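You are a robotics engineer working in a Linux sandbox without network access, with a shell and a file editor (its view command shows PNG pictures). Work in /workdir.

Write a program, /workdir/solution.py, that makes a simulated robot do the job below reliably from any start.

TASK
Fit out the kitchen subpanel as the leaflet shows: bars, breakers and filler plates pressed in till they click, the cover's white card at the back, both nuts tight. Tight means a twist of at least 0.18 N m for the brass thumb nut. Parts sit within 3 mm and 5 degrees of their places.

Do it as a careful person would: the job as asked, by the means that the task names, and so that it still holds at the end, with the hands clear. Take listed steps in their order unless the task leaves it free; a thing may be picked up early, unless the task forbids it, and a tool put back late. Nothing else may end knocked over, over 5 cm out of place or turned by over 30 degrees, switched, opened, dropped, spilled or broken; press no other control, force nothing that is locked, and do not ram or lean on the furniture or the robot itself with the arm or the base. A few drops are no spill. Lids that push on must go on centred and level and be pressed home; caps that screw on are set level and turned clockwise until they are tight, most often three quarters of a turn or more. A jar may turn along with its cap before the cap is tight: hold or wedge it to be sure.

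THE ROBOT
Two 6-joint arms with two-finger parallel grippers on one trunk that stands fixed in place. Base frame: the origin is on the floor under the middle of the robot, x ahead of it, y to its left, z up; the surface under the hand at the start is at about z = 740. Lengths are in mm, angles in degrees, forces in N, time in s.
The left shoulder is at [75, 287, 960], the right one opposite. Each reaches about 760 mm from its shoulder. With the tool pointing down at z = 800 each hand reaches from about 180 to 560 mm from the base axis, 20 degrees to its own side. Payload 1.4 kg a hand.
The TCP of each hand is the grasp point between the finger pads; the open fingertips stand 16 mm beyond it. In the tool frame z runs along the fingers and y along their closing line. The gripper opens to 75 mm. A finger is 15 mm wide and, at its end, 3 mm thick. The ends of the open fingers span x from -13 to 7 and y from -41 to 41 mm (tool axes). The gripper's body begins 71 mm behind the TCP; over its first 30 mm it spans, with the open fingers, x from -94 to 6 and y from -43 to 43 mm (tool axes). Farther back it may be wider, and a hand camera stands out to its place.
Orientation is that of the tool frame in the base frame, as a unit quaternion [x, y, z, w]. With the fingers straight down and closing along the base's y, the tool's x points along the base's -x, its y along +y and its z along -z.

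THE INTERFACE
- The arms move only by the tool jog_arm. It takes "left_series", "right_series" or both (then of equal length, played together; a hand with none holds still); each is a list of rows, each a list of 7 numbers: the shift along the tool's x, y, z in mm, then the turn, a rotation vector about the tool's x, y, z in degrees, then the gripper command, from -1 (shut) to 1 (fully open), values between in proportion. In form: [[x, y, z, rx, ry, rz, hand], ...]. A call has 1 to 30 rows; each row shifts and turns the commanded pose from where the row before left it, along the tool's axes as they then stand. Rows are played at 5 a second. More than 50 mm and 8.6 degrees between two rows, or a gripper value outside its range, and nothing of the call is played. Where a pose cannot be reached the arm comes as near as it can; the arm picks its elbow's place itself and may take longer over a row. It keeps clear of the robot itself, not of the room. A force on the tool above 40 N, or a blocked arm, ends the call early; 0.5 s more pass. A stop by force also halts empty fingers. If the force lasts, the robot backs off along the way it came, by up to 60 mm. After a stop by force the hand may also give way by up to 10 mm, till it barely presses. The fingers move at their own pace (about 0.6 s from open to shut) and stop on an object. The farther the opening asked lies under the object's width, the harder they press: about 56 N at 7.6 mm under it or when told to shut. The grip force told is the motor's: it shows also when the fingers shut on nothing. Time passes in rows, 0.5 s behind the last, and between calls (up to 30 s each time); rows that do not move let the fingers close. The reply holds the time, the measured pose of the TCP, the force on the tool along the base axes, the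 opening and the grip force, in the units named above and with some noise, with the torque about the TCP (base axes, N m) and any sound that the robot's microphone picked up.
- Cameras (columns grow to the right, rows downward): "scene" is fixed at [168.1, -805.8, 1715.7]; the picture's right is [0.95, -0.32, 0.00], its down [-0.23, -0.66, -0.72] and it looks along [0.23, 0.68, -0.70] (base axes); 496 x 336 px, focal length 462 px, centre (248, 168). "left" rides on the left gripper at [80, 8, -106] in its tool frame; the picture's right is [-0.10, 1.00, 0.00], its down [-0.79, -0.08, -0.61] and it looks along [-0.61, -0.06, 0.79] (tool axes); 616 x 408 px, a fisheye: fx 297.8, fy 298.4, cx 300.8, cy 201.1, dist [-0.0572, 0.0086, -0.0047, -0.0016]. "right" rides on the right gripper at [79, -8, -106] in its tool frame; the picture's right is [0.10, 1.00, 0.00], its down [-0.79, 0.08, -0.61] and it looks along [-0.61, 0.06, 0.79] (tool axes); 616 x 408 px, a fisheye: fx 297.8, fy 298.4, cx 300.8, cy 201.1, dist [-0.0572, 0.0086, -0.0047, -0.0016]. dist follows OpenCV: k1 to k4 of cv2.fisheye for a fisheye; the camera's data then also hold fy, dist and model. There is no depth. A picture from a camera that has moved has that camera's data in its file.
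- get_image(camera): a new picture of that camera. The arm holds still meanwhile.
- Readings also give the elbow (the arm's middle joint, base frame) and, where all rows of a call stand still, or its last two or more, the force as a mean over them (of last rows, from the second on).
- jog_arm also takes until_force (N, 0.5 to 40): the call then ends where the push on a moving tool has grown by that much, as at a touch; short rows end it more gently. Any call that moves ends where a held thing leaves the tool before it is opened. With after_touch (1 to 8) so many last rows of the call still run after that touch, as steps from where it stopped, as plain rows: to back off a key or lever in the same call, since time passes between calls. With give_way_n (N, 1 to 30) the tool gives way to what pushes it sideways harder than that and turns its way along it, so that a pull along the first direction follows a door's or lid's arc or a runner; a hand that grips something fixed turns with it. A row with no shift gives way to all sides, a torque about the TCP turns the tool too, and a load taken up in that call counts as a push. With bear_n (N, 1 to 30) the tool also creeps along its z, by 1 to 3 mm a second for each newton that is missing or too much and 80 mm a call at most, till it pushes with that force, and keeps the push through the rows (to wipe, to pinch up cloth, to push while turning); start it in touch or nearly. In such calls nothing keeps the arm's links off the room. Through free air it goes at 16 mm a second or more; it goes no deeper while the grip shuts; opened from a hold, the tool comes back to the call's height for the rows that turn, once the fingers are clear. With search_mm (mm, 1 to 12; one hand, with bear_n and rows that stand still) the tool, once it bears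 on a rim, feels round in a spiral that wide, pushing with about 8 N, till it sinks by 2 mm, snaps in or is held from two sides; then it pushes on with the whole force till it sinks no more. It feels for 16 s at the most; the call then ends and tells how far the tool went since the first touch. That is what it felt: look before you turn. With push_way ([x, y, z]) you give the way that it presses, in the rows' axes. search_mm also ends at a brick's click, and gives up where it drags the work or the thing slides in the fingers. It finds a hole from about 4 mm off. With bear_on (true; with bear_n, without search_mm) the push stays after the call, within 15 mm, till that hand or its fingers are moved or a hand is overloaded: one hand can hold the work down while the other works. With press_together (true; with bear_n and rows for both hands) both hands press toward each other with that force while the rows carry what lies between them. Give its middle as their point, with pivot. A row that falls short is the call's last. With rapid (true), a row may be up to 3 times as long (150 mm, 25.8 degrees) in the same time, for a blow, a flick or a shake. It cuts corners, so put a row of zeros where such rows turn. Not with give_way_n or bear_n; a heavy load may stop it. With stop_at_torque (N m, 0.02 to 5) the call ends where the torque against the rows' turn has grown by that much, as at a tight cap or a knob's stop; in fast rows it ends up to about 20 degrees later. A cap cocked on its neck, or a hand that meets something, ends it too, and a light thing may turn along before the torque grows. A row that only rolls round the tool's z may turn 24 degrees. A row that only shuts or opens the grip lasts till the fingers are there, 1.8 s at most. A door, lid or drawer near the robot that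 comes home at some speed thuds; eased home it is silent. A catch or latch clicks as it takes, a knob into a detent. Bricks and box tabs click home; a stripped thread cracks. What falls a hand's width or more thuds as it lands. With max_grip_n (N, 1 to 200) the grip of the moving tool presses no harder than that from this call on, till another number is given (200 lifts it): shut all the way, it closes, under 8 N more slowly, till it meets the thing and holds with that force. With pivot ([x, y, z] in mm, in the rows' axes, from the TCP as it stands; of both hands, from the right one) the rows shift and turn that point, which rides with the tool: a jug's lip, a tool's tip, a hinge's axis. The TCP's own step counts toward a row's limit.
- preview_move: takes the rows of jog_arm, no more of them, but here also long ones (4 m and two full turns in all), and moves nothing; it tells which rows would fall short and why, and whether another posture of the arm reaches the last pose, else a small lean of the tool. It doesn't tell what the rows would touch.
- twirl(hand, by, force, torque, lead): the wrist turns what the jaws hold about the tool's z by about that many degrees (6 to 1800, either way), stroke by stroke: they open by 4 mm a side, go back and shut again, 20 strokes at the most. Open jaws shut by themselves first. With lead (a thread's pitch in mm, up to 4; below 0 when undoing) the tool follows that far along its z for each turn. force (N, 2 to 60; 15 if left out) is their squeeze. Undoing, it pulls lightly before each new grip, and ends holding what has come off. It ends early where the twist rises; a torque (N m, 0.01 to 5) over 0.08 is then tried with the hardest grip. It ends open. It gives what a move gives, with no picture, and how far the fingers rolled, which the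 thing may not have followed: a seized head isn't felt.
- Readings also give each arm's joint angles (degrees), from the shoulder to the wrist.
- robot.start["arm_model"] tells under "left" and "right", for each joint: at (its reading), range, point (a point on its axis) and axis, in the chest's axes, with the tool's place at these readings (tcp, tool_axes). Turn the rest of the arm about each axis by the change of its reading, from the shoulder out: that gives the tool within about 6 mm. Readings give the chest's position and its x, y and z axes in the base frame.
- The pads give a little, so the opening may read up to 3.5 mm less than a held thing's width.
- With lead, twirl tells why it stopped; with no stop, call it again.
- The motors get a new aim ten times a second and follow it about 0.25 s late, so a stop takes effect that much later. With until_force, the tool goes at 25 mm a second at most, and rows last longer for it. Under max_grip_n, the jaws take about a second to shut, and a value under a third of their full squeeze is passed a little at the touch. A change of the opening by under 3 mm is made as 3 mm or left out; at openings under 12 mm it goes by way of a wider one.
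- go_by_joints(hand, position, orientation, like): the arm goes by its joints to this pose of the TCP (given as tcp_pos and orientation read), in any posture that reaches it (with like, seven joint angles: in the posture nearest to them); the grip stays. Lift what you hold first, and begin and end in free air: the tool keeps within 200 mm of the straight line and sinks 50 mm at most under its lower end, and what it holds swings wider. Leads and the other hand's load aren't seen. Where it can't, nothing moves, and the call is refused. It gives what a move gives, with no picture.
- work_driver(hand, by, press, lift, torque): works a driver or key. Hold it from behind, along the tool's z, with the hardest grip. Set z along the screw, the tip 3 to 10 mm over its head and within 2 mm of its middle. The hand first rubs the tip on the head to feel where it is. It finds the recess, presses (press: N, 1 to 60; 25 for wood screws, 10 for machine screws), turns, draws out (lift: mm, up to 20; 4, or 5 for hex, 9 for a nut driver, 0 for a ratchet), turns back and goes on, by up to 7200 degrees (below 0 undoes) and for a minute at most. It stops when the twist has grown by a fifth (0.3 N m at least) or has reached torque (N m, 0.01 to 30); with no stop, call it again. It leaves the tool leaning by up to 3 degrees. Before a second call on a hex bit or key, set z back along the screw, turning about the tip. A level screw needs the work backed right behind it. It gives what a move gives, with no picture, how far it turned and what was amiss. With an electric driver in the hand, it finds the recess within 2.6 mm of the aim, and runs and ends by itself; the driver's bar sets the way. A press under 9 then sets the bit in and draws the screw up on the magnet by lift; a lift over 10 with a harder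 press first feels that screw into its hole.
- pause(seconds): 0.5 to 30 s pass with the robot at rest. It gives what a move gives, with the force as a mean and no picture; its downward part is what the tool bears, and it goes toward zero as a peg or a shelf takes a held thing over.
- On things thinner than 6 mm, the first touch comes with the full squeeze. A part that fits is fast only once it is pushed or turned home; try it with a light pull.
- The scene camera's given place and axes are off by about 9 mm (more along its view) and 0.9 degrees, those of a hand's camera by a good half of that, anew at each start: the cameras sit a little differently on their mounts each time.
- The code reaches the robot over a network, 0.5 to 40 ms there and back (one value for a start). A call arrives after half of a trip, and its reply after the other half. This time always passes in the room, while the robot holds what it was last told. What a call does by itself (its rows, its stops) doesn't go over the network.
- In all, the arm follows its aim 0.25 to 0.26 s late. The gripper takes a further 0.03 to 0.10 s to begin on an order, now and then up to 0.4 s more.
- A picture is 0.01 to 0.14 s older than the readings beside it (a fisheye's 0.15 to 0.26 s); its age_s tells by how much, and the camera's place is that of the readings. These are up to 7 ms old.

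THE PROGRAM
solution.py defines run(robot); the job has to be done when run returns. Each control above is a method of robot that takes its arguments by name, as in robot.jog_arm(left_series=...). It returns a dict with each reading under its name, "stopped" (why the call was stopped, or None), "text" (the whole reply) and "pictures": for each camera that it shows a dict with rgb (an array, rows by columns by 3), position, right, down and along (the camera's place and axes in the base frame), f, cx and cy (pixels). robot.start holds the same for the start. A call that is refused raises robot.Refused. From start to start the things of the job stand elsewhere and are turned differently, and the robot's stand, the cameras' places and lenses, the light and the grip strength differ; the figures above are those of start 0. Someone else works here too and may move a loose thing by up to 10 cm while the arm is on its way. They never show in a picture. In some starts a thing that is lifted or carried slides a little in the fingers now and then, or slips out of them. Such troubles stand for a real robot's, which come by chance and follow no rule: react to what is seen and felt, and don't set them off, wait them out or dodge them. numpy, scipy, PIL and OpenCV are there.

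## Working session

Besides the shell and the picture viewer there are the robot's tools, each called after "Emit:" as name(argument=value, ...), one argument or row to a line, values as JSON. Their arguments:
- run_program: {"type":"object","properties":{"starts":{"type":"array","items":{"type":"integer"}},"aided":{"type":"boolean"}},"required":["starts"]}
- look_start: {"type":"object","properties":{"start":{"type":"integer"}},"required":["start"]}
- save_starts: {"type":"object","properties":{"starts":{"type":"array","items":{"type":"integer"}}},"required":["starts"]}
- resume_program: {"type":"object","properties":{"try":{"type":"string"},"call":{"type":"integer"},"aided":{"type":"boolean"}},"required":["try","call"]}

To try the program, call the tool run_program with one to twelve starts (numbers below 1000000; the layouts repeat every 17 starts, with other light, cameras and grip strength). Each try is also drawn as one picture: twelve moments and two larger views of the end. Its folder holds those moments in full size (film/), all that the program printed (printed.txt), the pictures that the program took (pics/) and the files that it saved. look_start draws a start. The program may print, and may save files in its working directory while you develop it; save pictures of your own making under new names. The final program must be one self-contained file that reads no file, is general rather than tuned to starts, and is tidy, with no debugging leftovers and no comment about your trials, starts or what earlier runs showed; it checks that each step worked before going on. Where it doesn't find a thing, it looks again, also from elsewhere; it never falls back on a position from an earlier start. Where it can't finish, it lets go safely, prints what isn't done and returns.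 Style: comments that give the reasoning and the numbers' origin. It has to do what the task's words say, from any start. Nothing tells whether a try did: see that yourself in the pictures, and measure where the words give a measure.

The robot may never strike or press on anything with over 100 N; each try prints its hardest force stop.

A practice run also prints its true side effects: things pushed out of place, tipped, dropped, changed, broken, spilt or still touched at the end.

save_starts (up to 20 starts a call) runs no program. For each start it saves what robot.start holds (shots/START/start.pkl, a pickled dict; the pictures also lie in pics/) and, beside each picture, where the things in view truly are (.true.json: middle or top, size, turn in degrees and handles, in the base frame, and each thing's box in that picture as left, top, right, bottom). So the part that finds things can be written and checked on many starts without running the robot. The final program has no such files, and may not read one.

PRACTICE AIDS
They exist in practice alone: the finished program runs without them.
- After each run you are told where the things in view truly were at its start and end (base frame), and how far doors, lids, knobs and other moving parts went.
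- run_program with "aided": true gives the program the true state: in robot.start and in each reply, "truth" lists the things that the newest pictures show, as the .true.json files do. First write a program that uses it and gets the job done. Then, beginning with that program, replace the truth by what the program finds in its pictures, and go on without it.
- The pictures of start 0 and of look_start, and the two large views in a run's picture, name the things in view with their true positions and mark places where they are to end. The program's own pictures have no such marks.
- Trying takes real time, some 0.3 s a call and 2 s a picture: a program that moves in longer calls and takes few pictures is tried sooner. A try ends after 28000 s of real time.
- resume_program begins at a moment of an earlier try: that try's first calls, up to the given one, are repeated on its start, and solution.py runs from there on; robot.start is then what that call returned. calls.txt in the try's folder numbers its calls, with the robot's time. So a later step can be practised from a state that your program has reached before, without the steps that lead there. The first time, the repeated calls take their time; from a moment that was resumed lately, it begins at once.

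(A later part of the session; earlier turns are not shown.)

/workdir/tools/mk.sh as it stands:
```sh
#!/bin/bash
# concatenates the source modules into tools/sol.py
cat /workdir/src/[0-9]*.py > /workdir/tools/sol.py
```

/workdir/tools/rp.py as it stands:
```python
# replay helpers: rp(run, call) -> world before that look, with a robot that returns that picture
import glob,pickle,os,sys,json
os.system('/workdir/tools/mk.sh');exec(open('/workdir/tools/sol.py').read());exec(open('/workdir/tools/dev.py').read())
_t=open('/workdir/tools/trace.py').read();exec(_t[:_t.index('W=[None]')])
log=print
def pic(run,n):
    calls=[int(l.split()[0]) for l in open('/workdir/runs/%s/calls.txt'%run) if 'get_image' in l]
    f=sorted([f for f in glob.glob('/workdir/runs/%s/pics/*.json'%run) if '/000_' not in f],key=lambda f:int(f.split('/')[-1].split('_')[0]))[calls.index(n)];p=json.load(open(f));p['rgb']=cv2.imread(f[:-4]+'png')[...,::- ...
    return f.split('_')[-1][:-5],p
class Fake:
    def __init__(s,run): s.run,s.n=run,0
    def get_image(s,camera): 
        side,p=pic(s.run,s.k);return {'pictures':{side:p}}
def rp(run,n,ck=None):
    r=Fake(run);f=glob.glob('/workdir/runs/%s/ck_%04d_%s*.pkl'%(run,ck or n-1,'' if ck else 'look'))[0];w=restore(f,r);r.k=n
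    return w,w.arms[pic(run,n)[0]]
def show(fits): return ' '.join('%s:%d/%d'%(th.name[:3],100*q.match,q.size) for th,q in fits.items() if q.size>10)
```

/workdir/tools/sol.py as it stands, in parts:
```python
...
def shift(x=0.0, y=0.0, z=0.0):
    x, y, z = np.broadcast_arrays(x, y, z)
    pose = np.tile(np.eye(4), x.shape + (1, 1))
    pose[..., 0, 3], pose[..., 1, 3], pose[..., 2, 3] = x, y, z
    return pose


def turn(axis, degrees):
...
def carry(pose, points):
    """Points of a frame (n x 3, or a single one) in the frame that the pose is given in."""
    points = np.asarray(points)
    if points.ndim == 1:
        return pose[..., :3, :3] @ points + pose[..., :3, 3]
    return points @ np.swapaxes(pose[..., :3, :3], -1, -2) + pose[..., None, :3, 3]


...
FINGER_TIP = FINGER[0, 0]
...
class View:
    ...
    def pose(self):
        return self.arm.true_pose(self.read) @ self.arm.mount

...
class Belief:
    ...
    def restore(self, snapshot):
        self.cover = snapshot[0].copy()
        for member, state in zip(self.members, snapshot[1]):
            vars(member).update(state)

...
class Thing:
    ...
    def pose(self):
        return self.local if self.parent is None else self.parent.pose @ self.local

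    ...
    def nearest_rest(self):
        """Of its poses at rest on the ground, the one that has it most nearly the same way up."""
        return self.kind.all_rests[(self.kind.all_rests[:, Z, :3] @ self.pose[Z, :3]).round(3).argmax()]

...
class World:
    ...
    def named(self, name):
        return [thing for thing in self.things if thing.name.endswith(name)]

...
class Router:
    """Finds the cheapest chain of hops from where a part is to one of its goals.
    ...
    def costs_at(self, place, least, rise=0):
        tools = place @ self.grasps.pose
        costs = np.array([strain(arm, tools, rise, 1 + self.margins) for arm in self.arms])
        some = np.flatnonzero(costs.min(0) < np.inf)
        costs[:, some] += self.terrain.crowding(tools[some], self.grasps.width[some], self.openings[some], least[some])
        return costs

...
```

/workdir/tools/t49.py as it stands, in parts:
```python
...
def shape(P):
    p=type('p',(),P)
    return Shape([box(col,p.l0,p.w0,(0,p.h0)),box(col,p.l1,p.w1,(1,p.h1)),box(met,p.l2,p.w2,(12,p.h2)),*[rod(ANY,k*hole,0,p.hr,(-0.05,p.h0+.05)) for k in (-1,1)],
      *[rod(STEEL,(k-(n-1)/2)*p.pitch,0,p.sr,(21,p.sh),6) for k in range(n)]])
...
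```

```bash
cd /workdir; cd tools; cat > /tmp/q.py <<'E'
exec(open('rp.py').read())
w=restore(glob.glob('/workdir/runs/029_start14/ck_0030_neutralbar.pkl')[0],None);th=w.named('neutral bar')[0]
r=Router(w,th,collections.Counter());G=r.grasps;end=th.shape.high[X]
by_tab=np.abs(carry(G.pose,(0,0,FINGER_TIP))[:,X])>end-12
print('by tab',by_tab.sum(),np.bincount(G.family[by_tab]))
phi=np.degrees(np.arccos(np.abs(G.pose[:,X,Z])))
spots,fees=r.spots(np.eye(4));print(len(spots))
def show(c,t):
    for a in (0,1):
        k=np.flatnonzero((c[a]<np.inf)&by_tab&(G.family==3));print(t,a,sorted({(int(round(phi[i])),int(np.sign(G.pose[i,X,X]*G.pose[i,X,3])),int(np.sign(G.pose[i,Y,Z]))) for i in k}))
for slope in (26,32,38):
  for low in (0,1):
    drop=(2*end*np.sin(np.radians(slope))-18)*low
    show(np.min([r.costs_at(shift(z=-drop)@s@shift(k*end,0,1)@turn(Y,k*slope)@shift(-k*end),r.margins,drop) for s in spots[:150] for k in (-1,1)],0),'end %d %d'%(slope,low))
show(r.costs_at(th.pose,r.margins,15),'start')
sp,_=r.spots(th.nearest_rest());print(len(sp));show(np.min([r.costs_at(s,r.margins) for s in sp[:200]],0),'lying')
E
python3 /tmp/q.py
```

```text
by tab 140 [  0   0   0 140]
144
end 26 0 0 [(0, -1, -1), (0, -1, 1), (0, 1, -1), (0, 1, 1), (10, -1, -1), (10, -1, 1), (10, 1, -1), (10, 1, 1), (20, -1, -1), (20, -1, 1), (20, 1, -1), (20, 1, 1), (30, -1, -1), (30, -1, 1), (30, 1, -1), (30, 1, 1), (40, -1, -1), (40, -1, 1), (40, 1, -1), (40, 1, 1)]
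end 26 0 1 [(0, -1, -1), (0, -1, 1), (0, 1, -1), (0, 1, 1), (10, -1, -1), (10, -1, 1), (10, 1, -1), (10, 1, 1), (20, -1, -1), (20, -1, 1), (20, 1, -1), (20, 1, 1), (30, -1, -1), (30, -1, 1), (30, 1, -1), (30, 1, 1), (40, -1, -1), (40, -1, 1)]
end 26 1 0 [(0, -1, -1), (0, -1, 1), (0, 1, -1), (0, 1, 1), (10, -1, -1), (10, -1, 1), (10, 1, -1), (10, 1, 1), (20, -1, -1), (20, -1, 1), (20, 1, -1), (20, 1, 1), (30, -1, -1), (30, -1, 1), (40, -1, -1), (40, -1, 1)]
end 26 1 1 [(0, -1, -1), (10, -1, 1), (10, 1, 1), (20, -1, 1), (30, -1, 1), (40, -1, 1)]
end 32 0 0 [(0, -1, -1), (0, -1, 1), (0, 1, -1), (0, 1, 1), (10, -1, -1), (10, -1, 1), (10, 1, -1), (10, 1, 1), (20, -1, -1), (20, -1, 1), (20, 1, -1), (20, 1, 1), (30, -1, -1), (30, -1, 1), (30, 1, -1), (30, 1, 1), (40, -1, -1), (40, -1, 1), (40, 1, -1), (40, 1, 1), (50, -1, -1), (50, -1, 1), (50, 1, -1), (50, 1, 1)]
end 32 0 1 [(0, -1, -1), (0, -1, 1), (0, 1, -1), (0, 1, 1), (10, -1, -1), (10, -1, 1), (10, 1, -1), (10, 1, 1), (20, -1, -1), (20, -1, 1), (20, 1, -1), (20, 1, 1), (30, -1, -1), (30, -1, 1), (30, 1, -1), (30, 1, 1), (40, -1, -1), (40, -1, 1), (50, -1, -1), (50, -1, 1), (50, 1, -1)]
end 32 1 0 [(0, -1, -1), (0, -1, 1), (0, 1, -1), (0, 1, 1), (10, -1, -1), (10, -1, 1), (10, 1, -1), (10, 1, 1), (20, -1, -1), (20, -1, 1), (20, 1, -1), (20, 1, 1), (30, -1, -1), (30, -1, 1), (40, -1, -1), (40, -1, 1), (50, -1, -1), (50, -1, 1)]
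end 32 1 1 [(0, -1, -1), (0, -1, 1), (10, -1, -1), (10, -1, 1), (10, 1, -1), (10, 1, 1), (20, -1, -1), (20, -1, 1), (30, -1, -1), (30, -1, 1), (40, -1, 1), (50, -1, 1)]
end 38 0 0 [(0, -1, -1), (0, -1, 1), (0, 1, -1), (0, 1, 1), (10, -1, -1), (10, -1, 1), (10, 1, -1), (10, 1, 1), (20, -1, -1), (20, -1, 1), (20, 1, -1), (20, 1, 1), (30, -1, -1), (30, -1, 1), (30, 1, -1), (30, 1, 1), (40, -1, -1), (40, -1, 1), (40, 1, -1), (40, 1, 1), (50, -1, -1), (50, -1, 1), (50, 1, -1), (50, 1, 1)]
end 38 0 1 [(0, -1, -1), (0, -1, 1), (0, 1, -1), (0, 1, 1), (10, -1, -1), (10, -1, 1), (10, 1, -1), (10, 1, 1), (20, -1, -1), (20, -1, 1), (20, 1, -1), (20, 1, 1), (30, -1, -1), (30, -1, 1), (30, 1, -1), (30, 1, 1), (40, -1, -1), (40, -1, 1), (40, 1, -1), (40, 1, 1), (50, -1, -1), (50, -1, 1), (50, 1, -1), (50, 1, 1)]
end 38 1 0 [(0, -1, -1), (0, -1, 1), (0, 1, -1), (0, 1, 1), (10, -1, -1), (10, -1, 1), (10, 1, -1), (10, 1, 1), (20, -1, -1), (20, -1, 1), (20, 1, -1), (20, 1, 1), (30, -1, -1), (30, -1, 1), (30, 1, -1), (30, 1, 1), (40, -1, -1), (40, -1, 1), (50, -1, -1), (50, -1, 1)]
end 38 1 1 [(0, -1, -1), (0, -1, 1), (0, 1, 1), (10, -1, -1), (10, -1, 1), (10, 1, -1), (10, 1, 1), (20, -1, -1), (20, -1, 1), (20, 1, -1), (20, 1, 1), (30, -1, -1), (30, -1, 1), (40, -1, -1), (40, -1, 1), (50, -1, 1)]
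start 0 []
start 1 []
135
lying 0 [(40, 1, -1), (50, -1, -1), (50, 1, -1), (60, -1, -1), (60, 1, -1), (70, -1, -1), (70, 1, -1), (80, -1, -1), (90, -1, -1)]
lying 1 [(40, 1, -1), (50, 1, -1), (60, 1, -1), (70, 1, -1)]
```

```bash
cd /workdir; wc -l src/*.py; cat tools/mk.sh tools/mkd.sh; cat /tmp/q.py
```

```text
   153 src/10_geometry.py
   100 src/20_shapes.py
   118 src/30_models.py
   226 src/40_vision.py
   172 src/45_search.py
   133 src/50_belief.py
   235 src/60_arm.py
   282 src/70_world.py
   325 src/80_plan.py
   274 src/85_handle.py
   316 src/90_job.py
  2334 total
#!/bin/bash
# concatenates the source modules into tools/sol.py
cat /workdir/src/[0-9]*.py > /workdir/tools/sol.py
#!/bin/bash
# solution.py = modules + dev tracing (+ extra files)
/workdir/tools/mk.sh; cat /workdir/tools/sol.py /workdir/tools/dev.py /workdir/tools/trace.py "$@" > /workdir/solution.py; python3 -c "exec(open('/workdir/solution.py').read())"
exec(open('rp.py').read())
w=restore(glob.glob('/workdir/runs/029_start14/ck_0030_neutralbar.pkl')[0],None);th=w.named('neutral bar')[0]
r=Router(w,th,collections.Counter());G=r.grasps;end=th.shape.high[X]
by_tab=np.abs(carry(G.pose,(0,0,FINGER_TIP))[:,X])>end-12
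print('by tab',by_tab.sum(),np.bincount(G.family[by_tab]))
phi=np.degrees(np.arccos(np.abs(G.pose[:,X,Z])))
spots,fees=r.spots(np.eye(4));print(len(spots))
def show(c,t):
    for a in (0,1):
        k=np.flatnonzero((c[a]<np.inf)&by_tab&(G.family==3));print(t,a,sorted({(int(round(phi[i])),int(np.sign(G.pose[i,X,X]*G.pose[i,X,3])),int(np.sign(G.pose[i,Y,Z]))) for i in k}))
for slope in (26,32,38):
  for low in (0,1):
    drop=(2*end*np.sin(np.radians(slope))-18)*low
    show(np.min([r.costs_at(shift(z=-drop)@s@shift(k*end,0,1)@turn(Y,k*slope)@shift(-k*end),r.margins,drop) for s in spots[:150] for k in (-1,1)],0),'end %d %d'%(slope,low))
show(r.costs_at(th.pose,r.margins,15),'start')
sp,_=r.spots(th.nearest_rest());print(len(sp));show(np.min([r.costs_at(s,r.margins) for s in sp[:200]],0),'lying')
```

```bash
cd /workdir; cat src/80_plan.py
```

```text
# ---------------------------------------------------------------------------------------------
# Free space
# ---------------------------------------------------------------------------------------------


@functools.cache
def skin(shape, count=300):
    """Points on a shape's edges and faces."""
    return np.float32(np.vstack([shape.points, Dots(shape, count).points]))


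def finger_points(tools, openings):
    """For each pose of the tool, points on both fingers at each of its openings."""
    aside = np.float32(tools[:, None, None, :3, Y] * openings[:, :, None, None] / 2)
    points = [carry(np.float32(tools), skin(FINGERS[sign], 80))[:, None] + sign * aside for sign in (-1, 1)]
    return np.concatenate(points, 1).reshape(len(tools), -1, 3)


class Terrain:
    """The height of the highest thing on each square mm. What is clear of it can be lifted straight up."""

    CORNER, SIZE = np.array([-120, -950]), (1100, 1900)
    TIGHT, ROOMY, WIDE = 1, 4, 10  # margins, mm: the least for fingers, what they should have, and that for all else

    def __init__(self, bodies):
        self.heights = np.full(self.SIZE, TABLE, np.float32)
        for body in [*bodies, Body(SHOULDER_PLATE, np.eye(4))]:
            self.stamp(body.shape, body.pose)
        self.widened = {margin: cv2.dilate(self.heights, np.uint8(np.hypot(*np.indices([2 * margin + 1] * 2) - margin) < margin + 0.5))
                        for margin in (self.TIGHT, self.ROOMY, self.WIDE)}

    def stamp(self, shape, pose):
        for planes, corners in zip(np.split(shape.planes @ inverse(pose), shape.first_plane[1:]), shape.solids):
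            rows, columns = (slice(cells.min(), cells.max() + 1) for cells in self.cells(carry(pose, corners)))
            x, y = (cells + corner for cells, corner in zip(np.ogrid[rows, columns], self.CORNER))
            tops, bottoms = [], []
            for a, b, c, d in planes:
                (bottoms if c < 0 else tops).append(-(a * x + b * y + d) / np.copysign(abs(c) + 1e-9, c + 0.0))
            top, patch = np.min(tops, 0), self.heights[rows, columns]
            np.maximum(patch, top, out=patch, where=top > np.max(bottoms, 0))

    def cells(self, points):
        return tuple(np.clip((points[..., k] + np.float32(0.5 - self.CORNER[k])).astype(np.int32), 0, self.SIZE[k] - 1) for k in (X, Y))

    def clearance(self, points, margin):
        """The least height of each set of points over whatever is within the margin of them."""
        return (points[..., Z] - self.widened[margin][self.cells(points)]).min(-1)

    def crowding(self, tools, widths, openings, least=1.0):
        """A cost for each grasp: none where the hand has room to close, infinite where it would strike something.

        least is the height that the fingers must keep, for all grasps or for each; the hand's body keeps thrice that.
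        """
        least = np.broadcast_to(least, len(tools))
        room = self.clearance(carry(np.float32(tools), skin(PALM, 500)), self.WIDE)
        cost = np.where(room > np.maximum(3 * least, 0.5), 0, np.inf)
        for some in np.array_split(np.flatnonzero(cost == 0), len(tools) // 100 + 1):
            if len(some):
                points = finger_points(tools[some], np.linspace(widths[some], openings[some], 3).T)
                clear = [self.clearance(points, margin) > least[some] for margin in (self.ROOMY, self.TIGHT)]
                cost[some] = np.select(clear, [0, 0.25], np.inf)
        return cost


# ---------------------------------------------------------------------------------------------
# Grasps
# ---------------------------------------------------------------------------------------------

ACROSS = {X: turn(Z, 90), Y: np.eye(4), Z: turn(X, 90)}  # turns that lay the tool's closing line along an axis
GAPE = 14.0  # the fingers come down this much wider than the part: twice their error of aim, and as much again
PAD = np.array([(x, 0, z) for z in np.arange(14.5, -8, -1.5) for x in np.arange(5.2, 0.89 * z - 18.2, -1.5)])


def handles(name):
    """Where a part has two parallel faces: closing line, width, points between them, finger depths, and a cost."""
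    if name.endswith("breaker"):
        sides, width = [(0, 0, 50), (0, 0, 28), (0, -24, 28), (0, 24, 28)], 36.6 if name == "black breaker" else 17.6
        return [(ACROSS[Y], 41.8, [(-4, 0, 51), (0, 0, 51), (4, 0, 51), (0, 0, 53)], (2.5, 5), 0),
                (ACROSS[X], width, sides, (8,), 0),
                (ACROSS[Z], 57.6, [(0, -9, 28.8)], (3, 6), 0.4),
                (ACROSS[Z], 44.2, [(x, y, 22) for x in {0, round(width / 2 - 8.8), round(8.8 - width / 2)} for y in (-31, 31)], (3, 6), 0.2)]
    if name.endswith("bar"):
        hole = KINDS[name].shape.high[X] - 7
        along = np.array([0, -1, 1]) * (hole - 20)
        ends = [(ACROSS[X], 2 * hole - 20.4, [(0, 0, 19)], (0, 3), 0.1), (ACROSS[X], 2 * hole - 16.2, [(0, 0, 11)], (2, 5), 0.2)]
        return [(ACROSS[Y], 15.8, [(x, 0, 7) for x in along], (1, 4.5), 0),
                (ACROSS[Y], 12.2, [(x, 0, 18.5) for x in along], (0, 2.5), 0.3),
                (ACROSS[Z], 23.5, [(x, 0, 11.75) for x in along], (1, 4.5), 0.1),
                (ACROSS[Z], 7.6, [(x, 0, 3.8) for x in (-hole - 2, hole + 2)], (1, 4.5), 0.4),
                *[handle for handle in ends if handle[1] < 66]]
    if name == "filler":
        return [(ACROSS[Y], 48.8, [(0, 0, 11)], (0, 2, 6), 0), (ACROSS[X], 17.6, [(0, 0, 11)], (2, 6), 0),
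                (ACROSS[Z], 15, [(0, 0, 7.5)], (2, 6), 0.1)]
    if name == "nut":
        return [*[(turn(Z, angle), 25.2, [(0, 0, 11)], (2.5, 6), 0) for angle in range(0, 180, 15)],
                (ACROSS[Z], 16, [(0, 0, 8)], (6,), 0.1)]
    # The cover hangs from one knob. Only pads that close along its length bear its weight's torque without creeping.
    return [(turn(Z, 90 + angle), 21.2, [(-120, 0, 14), (120, 0, 14)], (7, 9.5), abs(angle) / 100) for angle in range(-20, 21, 10)]


Grasps = collections.namedtuple("Grasps", "pose width cost family")  # arrays; the tool's pose is in the part's frame


def distances(shape, points):
    """Like shape.distance for any array of points, but quick, since it gives 2 mm for all that are farther off."""
    near = ((points > shape.low - 2) & (points < shape.high + 2)).all(-1)
    result = np.full(near.shape, 2.0)
    result[near] = np.hstack([shape.distance(some) for some in np.array_split(points[near], near.sum() // 20000 + 1)])
    return result


def pad_area(shape, tools, widths):
    """The lesser of the areas (square mm) in which the two pads meet the shape when they are that far apart."""
    pads = [carry(tools @ shift(y=sign * widths / 2), PAD) for sign in (-1, 1)]
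    return np.sum(distances(shape, np.array(pads)) < 0.6, -1).min(0) * 1.5**2


@functools.cache
def grasps(name):
    """Every 10 degrees round each closing line, both ways round, where the pads meet the part and nothing else does."""
    shape, found = KINDS[name].core, []
    for family, (across, width, aims, depths, cost) in enumerate(handles(name)):
        for aim, depth in itertools.product(aims, depths):
            tools = shift(*aim) @ across @ turn(Y, np.arange(0, 360, 10).repeat(2)) @ turn(Z, 36 * [0, 180]) @ shift(z=depth - FINGER_TIP)
            hand = np.hstack([finger_points(tools, np.full((len(tools), 1), width + 3.2)), carry(np.float32(tools), skin(PALM, 500))])
            area, lever = pad_area(shape, tools, width), np.linalg.norm(aim - shape.middle)
            found += [(tools[k], width, cost + 20 / area[k] + lever / 80, family)
                      for k in np.flatnonzero((distances(shape, hand).min(1) > 1.4) & (area > 30))]
    return Grasps(*map(np.array, zip(*found)))


# ---------------------------------------------------------------------------------------------
# Routes: a part may have to be set down and taken anew, to change hands or to be turned
# ---------------------------------------------------------------------------------------------

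# grasp is how the part will sit in the hand, approach how the hand comes to it; they differ if it is taken askew.
Hop = collections.namedtuple("Hop", "arm grasp approach width opening family target final")
STEEPEST = -0.33  # no tool leans farther than 70 degrees: its body would be on the bench


def strain(arm, tools, rise=0, least=2.0):
    """A cost for each pose of the tool: it grows with the tool's lean and toward the joints' limits."""
    cost = np.full(len(tools), np.inf)
    near = np.flatnonzero((tools[:, Z, Z] < STEEPEST) & (np.linalg.norm(tools[:, :2, 3] - arm.base[:2, 3], axis=1) < 750))
    angles = np.array([arm.motor_angles(shift(z=height) @ tools[near]) for height in {0, rise}])
    room = joint_room(angles).min(0)
    cost[near] = 1 + tools[near, Z, Z] + 0.6 * np.exp(-np.abs(room) / 4)
    cost[near[room < np.broadcast_to(least, len(tools))[near]]] = np.inf
    return cost


class Router:
    """Finds the cheapest chain of hops from where a part is to one of its goals.

    costs[place, arm, grasp] is the price of that arm holding the part so at that place. Place 0 is
    where it is now, then come the goals, then spots to set it down. A hop keeps its arm and grasp.
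    """

    def __init__(self, world, thing, failures):
        self.world, self.thing, self.arms = world, thing, list(world.arms.values())
        self.terrain, self.grasps = Terrain(world.known(thing)), grasps(thing.name)
        self.held = thing.parent in self.arms
        if self.held:  # its present grasp comes last
            present = inverse(thing.local), thing.parent.opening + 0.6, 0, -1
            self.grasps = Grasps(*(np.append(column, [value], 0) for column, value in zip(self.grasps, present)))
        self.prices = 1 + self.grasps.cost + 0.7 * np.array([[failures[arm, k] for k in self.grasps.family] for arm in self.arms])
        self.openings = np.minimum(self.grasps.width + GAPE, 75)
        self.regrasp = self.held and failures[thing.parent, -1] > 0
        # The present grasp is measured, so it needs less of a margin. Setting down, its fingers may even meet the
        # ground first, which lets the part drop a few mm.
        self.margins = np.where(self.grasps.family < 0, 0.2, 1.0)
        self.ground_margins = np.where(self.grasps.family < 0, -3.0, 1.0)

    def costs_at(self, place, least, rise=0):
        tools = place @ self.grasps.pose
        costs = np.array([strain(arm, tools, rise, 1 + self.margins) for arm in self.arms])
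        some = np.flatnonzero(costs.min(0) < np.inf)
        costs[:, some] += self.terrain.crowding(tools[some], self.grasps.width[some], self.openings[some], least[some])
        return costs

    def costs_to_fit(self, goal, rise):
        """At its seat the camera should see the part over the walls, and be pressed over its middle. The hand's lean
        counts double; from 30 degrees on parts start to slide off their seats, and at 40 a regrasp is the lesser evil."""
        tools = goal @ self.grasps.pose
        sight = carry(tools, np.linspace(self.arms[0].mount[:3, 3] * (1, 0, 1), (12, 0, -8), 40))
        costs = 2 * self.costs_at(goal, self.margins, rise) + 0.3 * (self.terrain.clearance(sight, Terrain.TIGHT) < 0)
        costs += 9 * np.maximum(tools[:, Z, Z] + 0.87, 0)
        costs += np.linalg.norm(carry(self.grasps.pose, (0, 0, 10))[:, :2], axis=1) / 40 * (not self.thing.kind.large)
        costs[:, -1] += np.inf if self.regrasp else 0
        return costs

    def askew(self, costs, approaches, openings):
        """Closing fingers pull a light part round to themselves. So where a grasp can't be had, try approaches near it."""
        thing, random, count = self.thing, np.random.default_rng(0), 60000
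        grasp = random.choice(np.flatnonzero((thing.pose @ self.grasps.pose)[:, Z, Z] < 0.3), count)
        skew = 50 * random.uniform(0, 1, count)
        steps = np.c_[random.uniform(-3, 3, (count, 3)), unit(random.normal(0, (1, 0.3, 1), (count, 3))) * np.radians(skew)[:, None]]
        tries, widths = self.grasps.pose[grasp] @ nudge(steps, (0, 0, 10)), self.grasps.width[grasp]
        gapes = np.minimum(widths + GAPE + 0.4 * skew, 75)
        own = Terrain([thing])
        for number, arm in enumerate(self.arms):
            price = strain(arm, thing.pose @ tries, 15) + 0.4 + skew / 12
            some = np.flatnonzero((price < np.inf) & (costs[number, grasp] == np.inf))[:4000]
            area = pad_area(thing.kind.core, tries[some], widths[some] / 2)
            price[some] += 40 / (area + 1)
            some = some[area > 35]
            for terrain, closed in ((self.terrain, widths), (own, gapes)):
                price[some] += terrain.crowding(thing.pose @ tries[some], closed[some], gapes[some])
                some = some[price[some] < np.inf]
            for k in some[np.argsort(-price[some])]:
                costs[number, grasp[k]], approaches[number, grasp[k]], openings[number, grasp[k]] = price[k], tries[k], gapes[k]

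    def spots(self, rest):
        """Poses on flat, free ground amid the job's things (there is bench there for sure), and a cost for each."""
        world, shape, terrain, random = self.world, self.thing.shape, self.terrain, np.random.default_rng(0)
        hull = ConvexHull(np.vstack([carry(other.pose, other.shape.corners)[:, :2] for other in world.known()
                                     if other in (world.enclosure, world.cover, world.carrier)]))
        middles = random.uniform(hull.min_bound, hull.max_bound, (4000, 2))
        middles = middles[(middles @ hull.equations[:, :2].T + hull.equations[:, 2]).max(1) < -10 - shape.radius / 4]
        floors = terrain.heights[terrain.cells(middles)]
        spots = shift(*middles.T, floors) @ turn(Z, random.uniform(0, 360, len(middles))) @ shift(*-carry(rest, shape.middle)[:2]) @ rest
        points = skin(shape)[:: len(skin(shape)) // 300]
        foot = carry(np.float32(spots), points[carry(rest, points)[:, Z] < 0.5])
        highest = TABLE + 4 + (RIM if rest[Z, Z] > 0.9 else BOARD)  # what lies on its side might roll off the panel
        spots = spots[(np.abs(terrain.heights[terrain.cells(foot)] - floors[:, None]).max(1) < 0.7) & (floors < highest)]
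        points = carry(np.float32(spots), points)
        cost = np.select([terrain.clearance(points, margin) > -0.7 for margin in (terrain.WIDE, terrain.ROOMY)], [0, 0.3], np.inf)
        middles = carry(spots, shape.middle)
        cost += np.linalg.norm(middles - self.thing.middle, axis=1) / 2000 + 0.2 * (rest[Z, Z] < 0.9)
        cost += np.maximum(370 - middles[:, X], 0) / 200  # the bench ends near the robot, and what is dropped may roll
        on_cover = (np.abs(carry(inverse(world.cover.pose), middles)) < world.cover.shape.high + (0, 0, 20)).all(1)
        cost += 0.8 * on_cover * (WHITE in self.thing.kind.keys)  # should it tumble there, it would be hard to find
        return spots[cost < np.inf][:900], cost[cost < np.inf][:900]

    def rough_costs(self, spots, wanted):
        """Costs at spots that all have the part the same way up, as if there were nothing but flat ground."""
        costs = np.full((len(spots), *wanted.shape), np.inf, np.float32)
        for number, arm in enumerate(self.arms if len(spots) else ()):
            tools, ground = spots[0] @ self.grasps.pose, carry(spots[0], self.thing.shape.corners)[:, Z].min()
            corners = [carry(tools @ shift(y=sign * self.openings / 2), FINGERS[sign].corners) for sign in (-1, 1)]
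            lowest = np.hstack([*corners, carry(tools, PALM.corners) - 2])[..., Z].min(1)
            some = np.flatnonzero(wanted[number] & (tools[:, Z, Z] < STEEPEST) & (lowest > ground + self.ground_margins))
            for few in np.array_split(some, len(some) // 40 + 1):
                tools = spots[:, None] @ self.grasps.pose[few]
                costs[:, number, few] = strain(arm, tools.reshape(-1, 4, 4)).reshape(tools.shape[:2])
        return costs

    def cheapest(self, start, goals, ends, stops, wanted):
        """Price, first way (arm and grasp) and first target of the best chain, and whether that is a goal."""
        places = np.vstack([[self.thing.pose], goals, *[spots for spots, _ in stops]])
        costs = np.vstack([np.float32([start, *ends]), *[self.rough_costs(spots, wanted) for spots, _ in stops]]).reshape(len(places), -1)
        fees = np.float32(np.hstack([np.zeros(1 + len(goals)), *[fee for _, fee in stops]]))
        ways = np.flatnonzero(costs.min(0) < np.inf)
        costs, prices, unchecked = costs[:, ways], np.float32(self.prices.ravel()[ways]), set(range(1 + len(goals), len(places)))
        while len(ways):
            to_go = np.full(len(places), np.inf, np.float32)
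            to_go[1:1 + len(goals)] = 0
            for _ in range(4):
                live = np.flatnonzero(to_go[1:] < np.inf) + 1
                onward = (costs[live] + to_go[live, None]).min(0) + prices
                to_go = np.minimum(to_go, (costs + onward).min(1) + fees)
            if to_go[0] == np.inf:
                break
            chain, place = [], 0
            while to_go[place] > 0:
                way = (costs[place] + onward).argmin()
                place = (costs[1:, way] + to_go[1:]).argmin() + 1
                chain.append((np.unravel_index(ways[way], start.shape), place))
            doubtful = unchecked & {place for _, place in chain}
            if not doubtful:
                return to_go[0], chain[0][0], places[chain[0][1]], len(chain) == 1
            for place in doubtful:  # the hand's room is looked at only along promising chains
                costs[place] = np.maximum(costs[place], self.costs_at(places[place], self.ground_margins).ravel()[ways])
            unchecked -= doubtful
        return np.inf, None, None, False

    def first_hop(self, goals, ends):
        """Tries the direct way first, then one stop, then more, and only then a grasp askew or a longer drop."""
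        thing, stops = self.thing, []
        if not np.isfinite(ends).any():
            return None
        start = np.full(self.prices.shape, np.inf) if self.held else self.costs_at(thing.pose, self.margins, 15)
        if self.held:
            start[self.arms.index(thing.parent), -1] = 0
        approaches, openings = np.array([self.grasps.pose] * 2), np.array([self.openings] * 2)
        for scope, enough in enumerate((3, 5.5, 8, np.inf)):
            if scope == 1:  # it is set down upright, or lying as it does now
                stops = [self.spots(rest) for rest in np.unique([np.eye(4), thing.nearest_rest()], axis=0)]
            if scope == 3 and self.held:
                self.ground_margins[-1] = -9
            elif scope == 3 and not thing.kind.large:
                self.askew(start, approaches, openings)
            wanted = (np.minimum(start, np.min(ends, 0)) < np.inf) | (scope > 1)
            price, way, target, final = self.cheapest(start, goals, ends, stops, wanted)
            if price < enough:
                grasp, width, _, family = (column[way[1]] for column in self.grasps)
                return Hop(self.arms[way[0]], grasp, approaches[way], width, openings[way], family, target, final)
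        return None

    def hop_to_seat(self, goals, rise):
        return self.first_hop(goals, [self.costs_to_fit(goal, rise) for goal in goals])

    def hop_upright(self):
        """The long bar, if on its side, offers no faces by which to stand it up: a finger would be under it.
        So it is held by the tab at one end and set on the edge of the other, as flat as the hand's lean allows."""
        end, goals, ends = self.thing.shape.high[X], [], []
        spots, fees = self.spots(np.eye(4))
        by_tab = np.abs(carry(self.grasps.pose, (0, 0, FINGER_TIP))[:, X]) > end - 12
        for (spot, fee), k, slope in itertools.product(zip(spots[:150], fees), (-1, 1), (26, 32)):
            goals.append(spot @ shift(k * end, 0, 1) @ turn(Y, k * slope) @ shift(-k * end))
            drop = 2 * end * np.sin(np.radians(slope)) - 18  # the hand then sinks till it is just over the ground
            ends.append(np.where(by_tab, self.costs_at(shift(z=-drop) @ goals[-1], self.margins, drop) + fee + slope / 30, np.inf))
        hop = self.first_hop(np.array(goals), ends)
        return hop and hop._replace(final=False)

    def hop_into_the_open(self):
        """To a roomy spot where it can stay: neither on the enclosure or the cover, nor close to them."""
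        goals, fees = self.spots(np.eye(4))
        away = [np.linalg.norm(goals[:, :2, 3] - other.middle[:2], axis=1) > other.shape.radius + 40
                for other in (self.world.enclosure, self.world.cover)]
        goals = goals[[k for k in np.argsort(fees) if away[0][k] and away[1][k]][:60]]
        hop = self.first_hop(goals, [self.costs_at(goal, self.ground_margins) for goal in goals])
        return hop and hop._replace(final=False)
```

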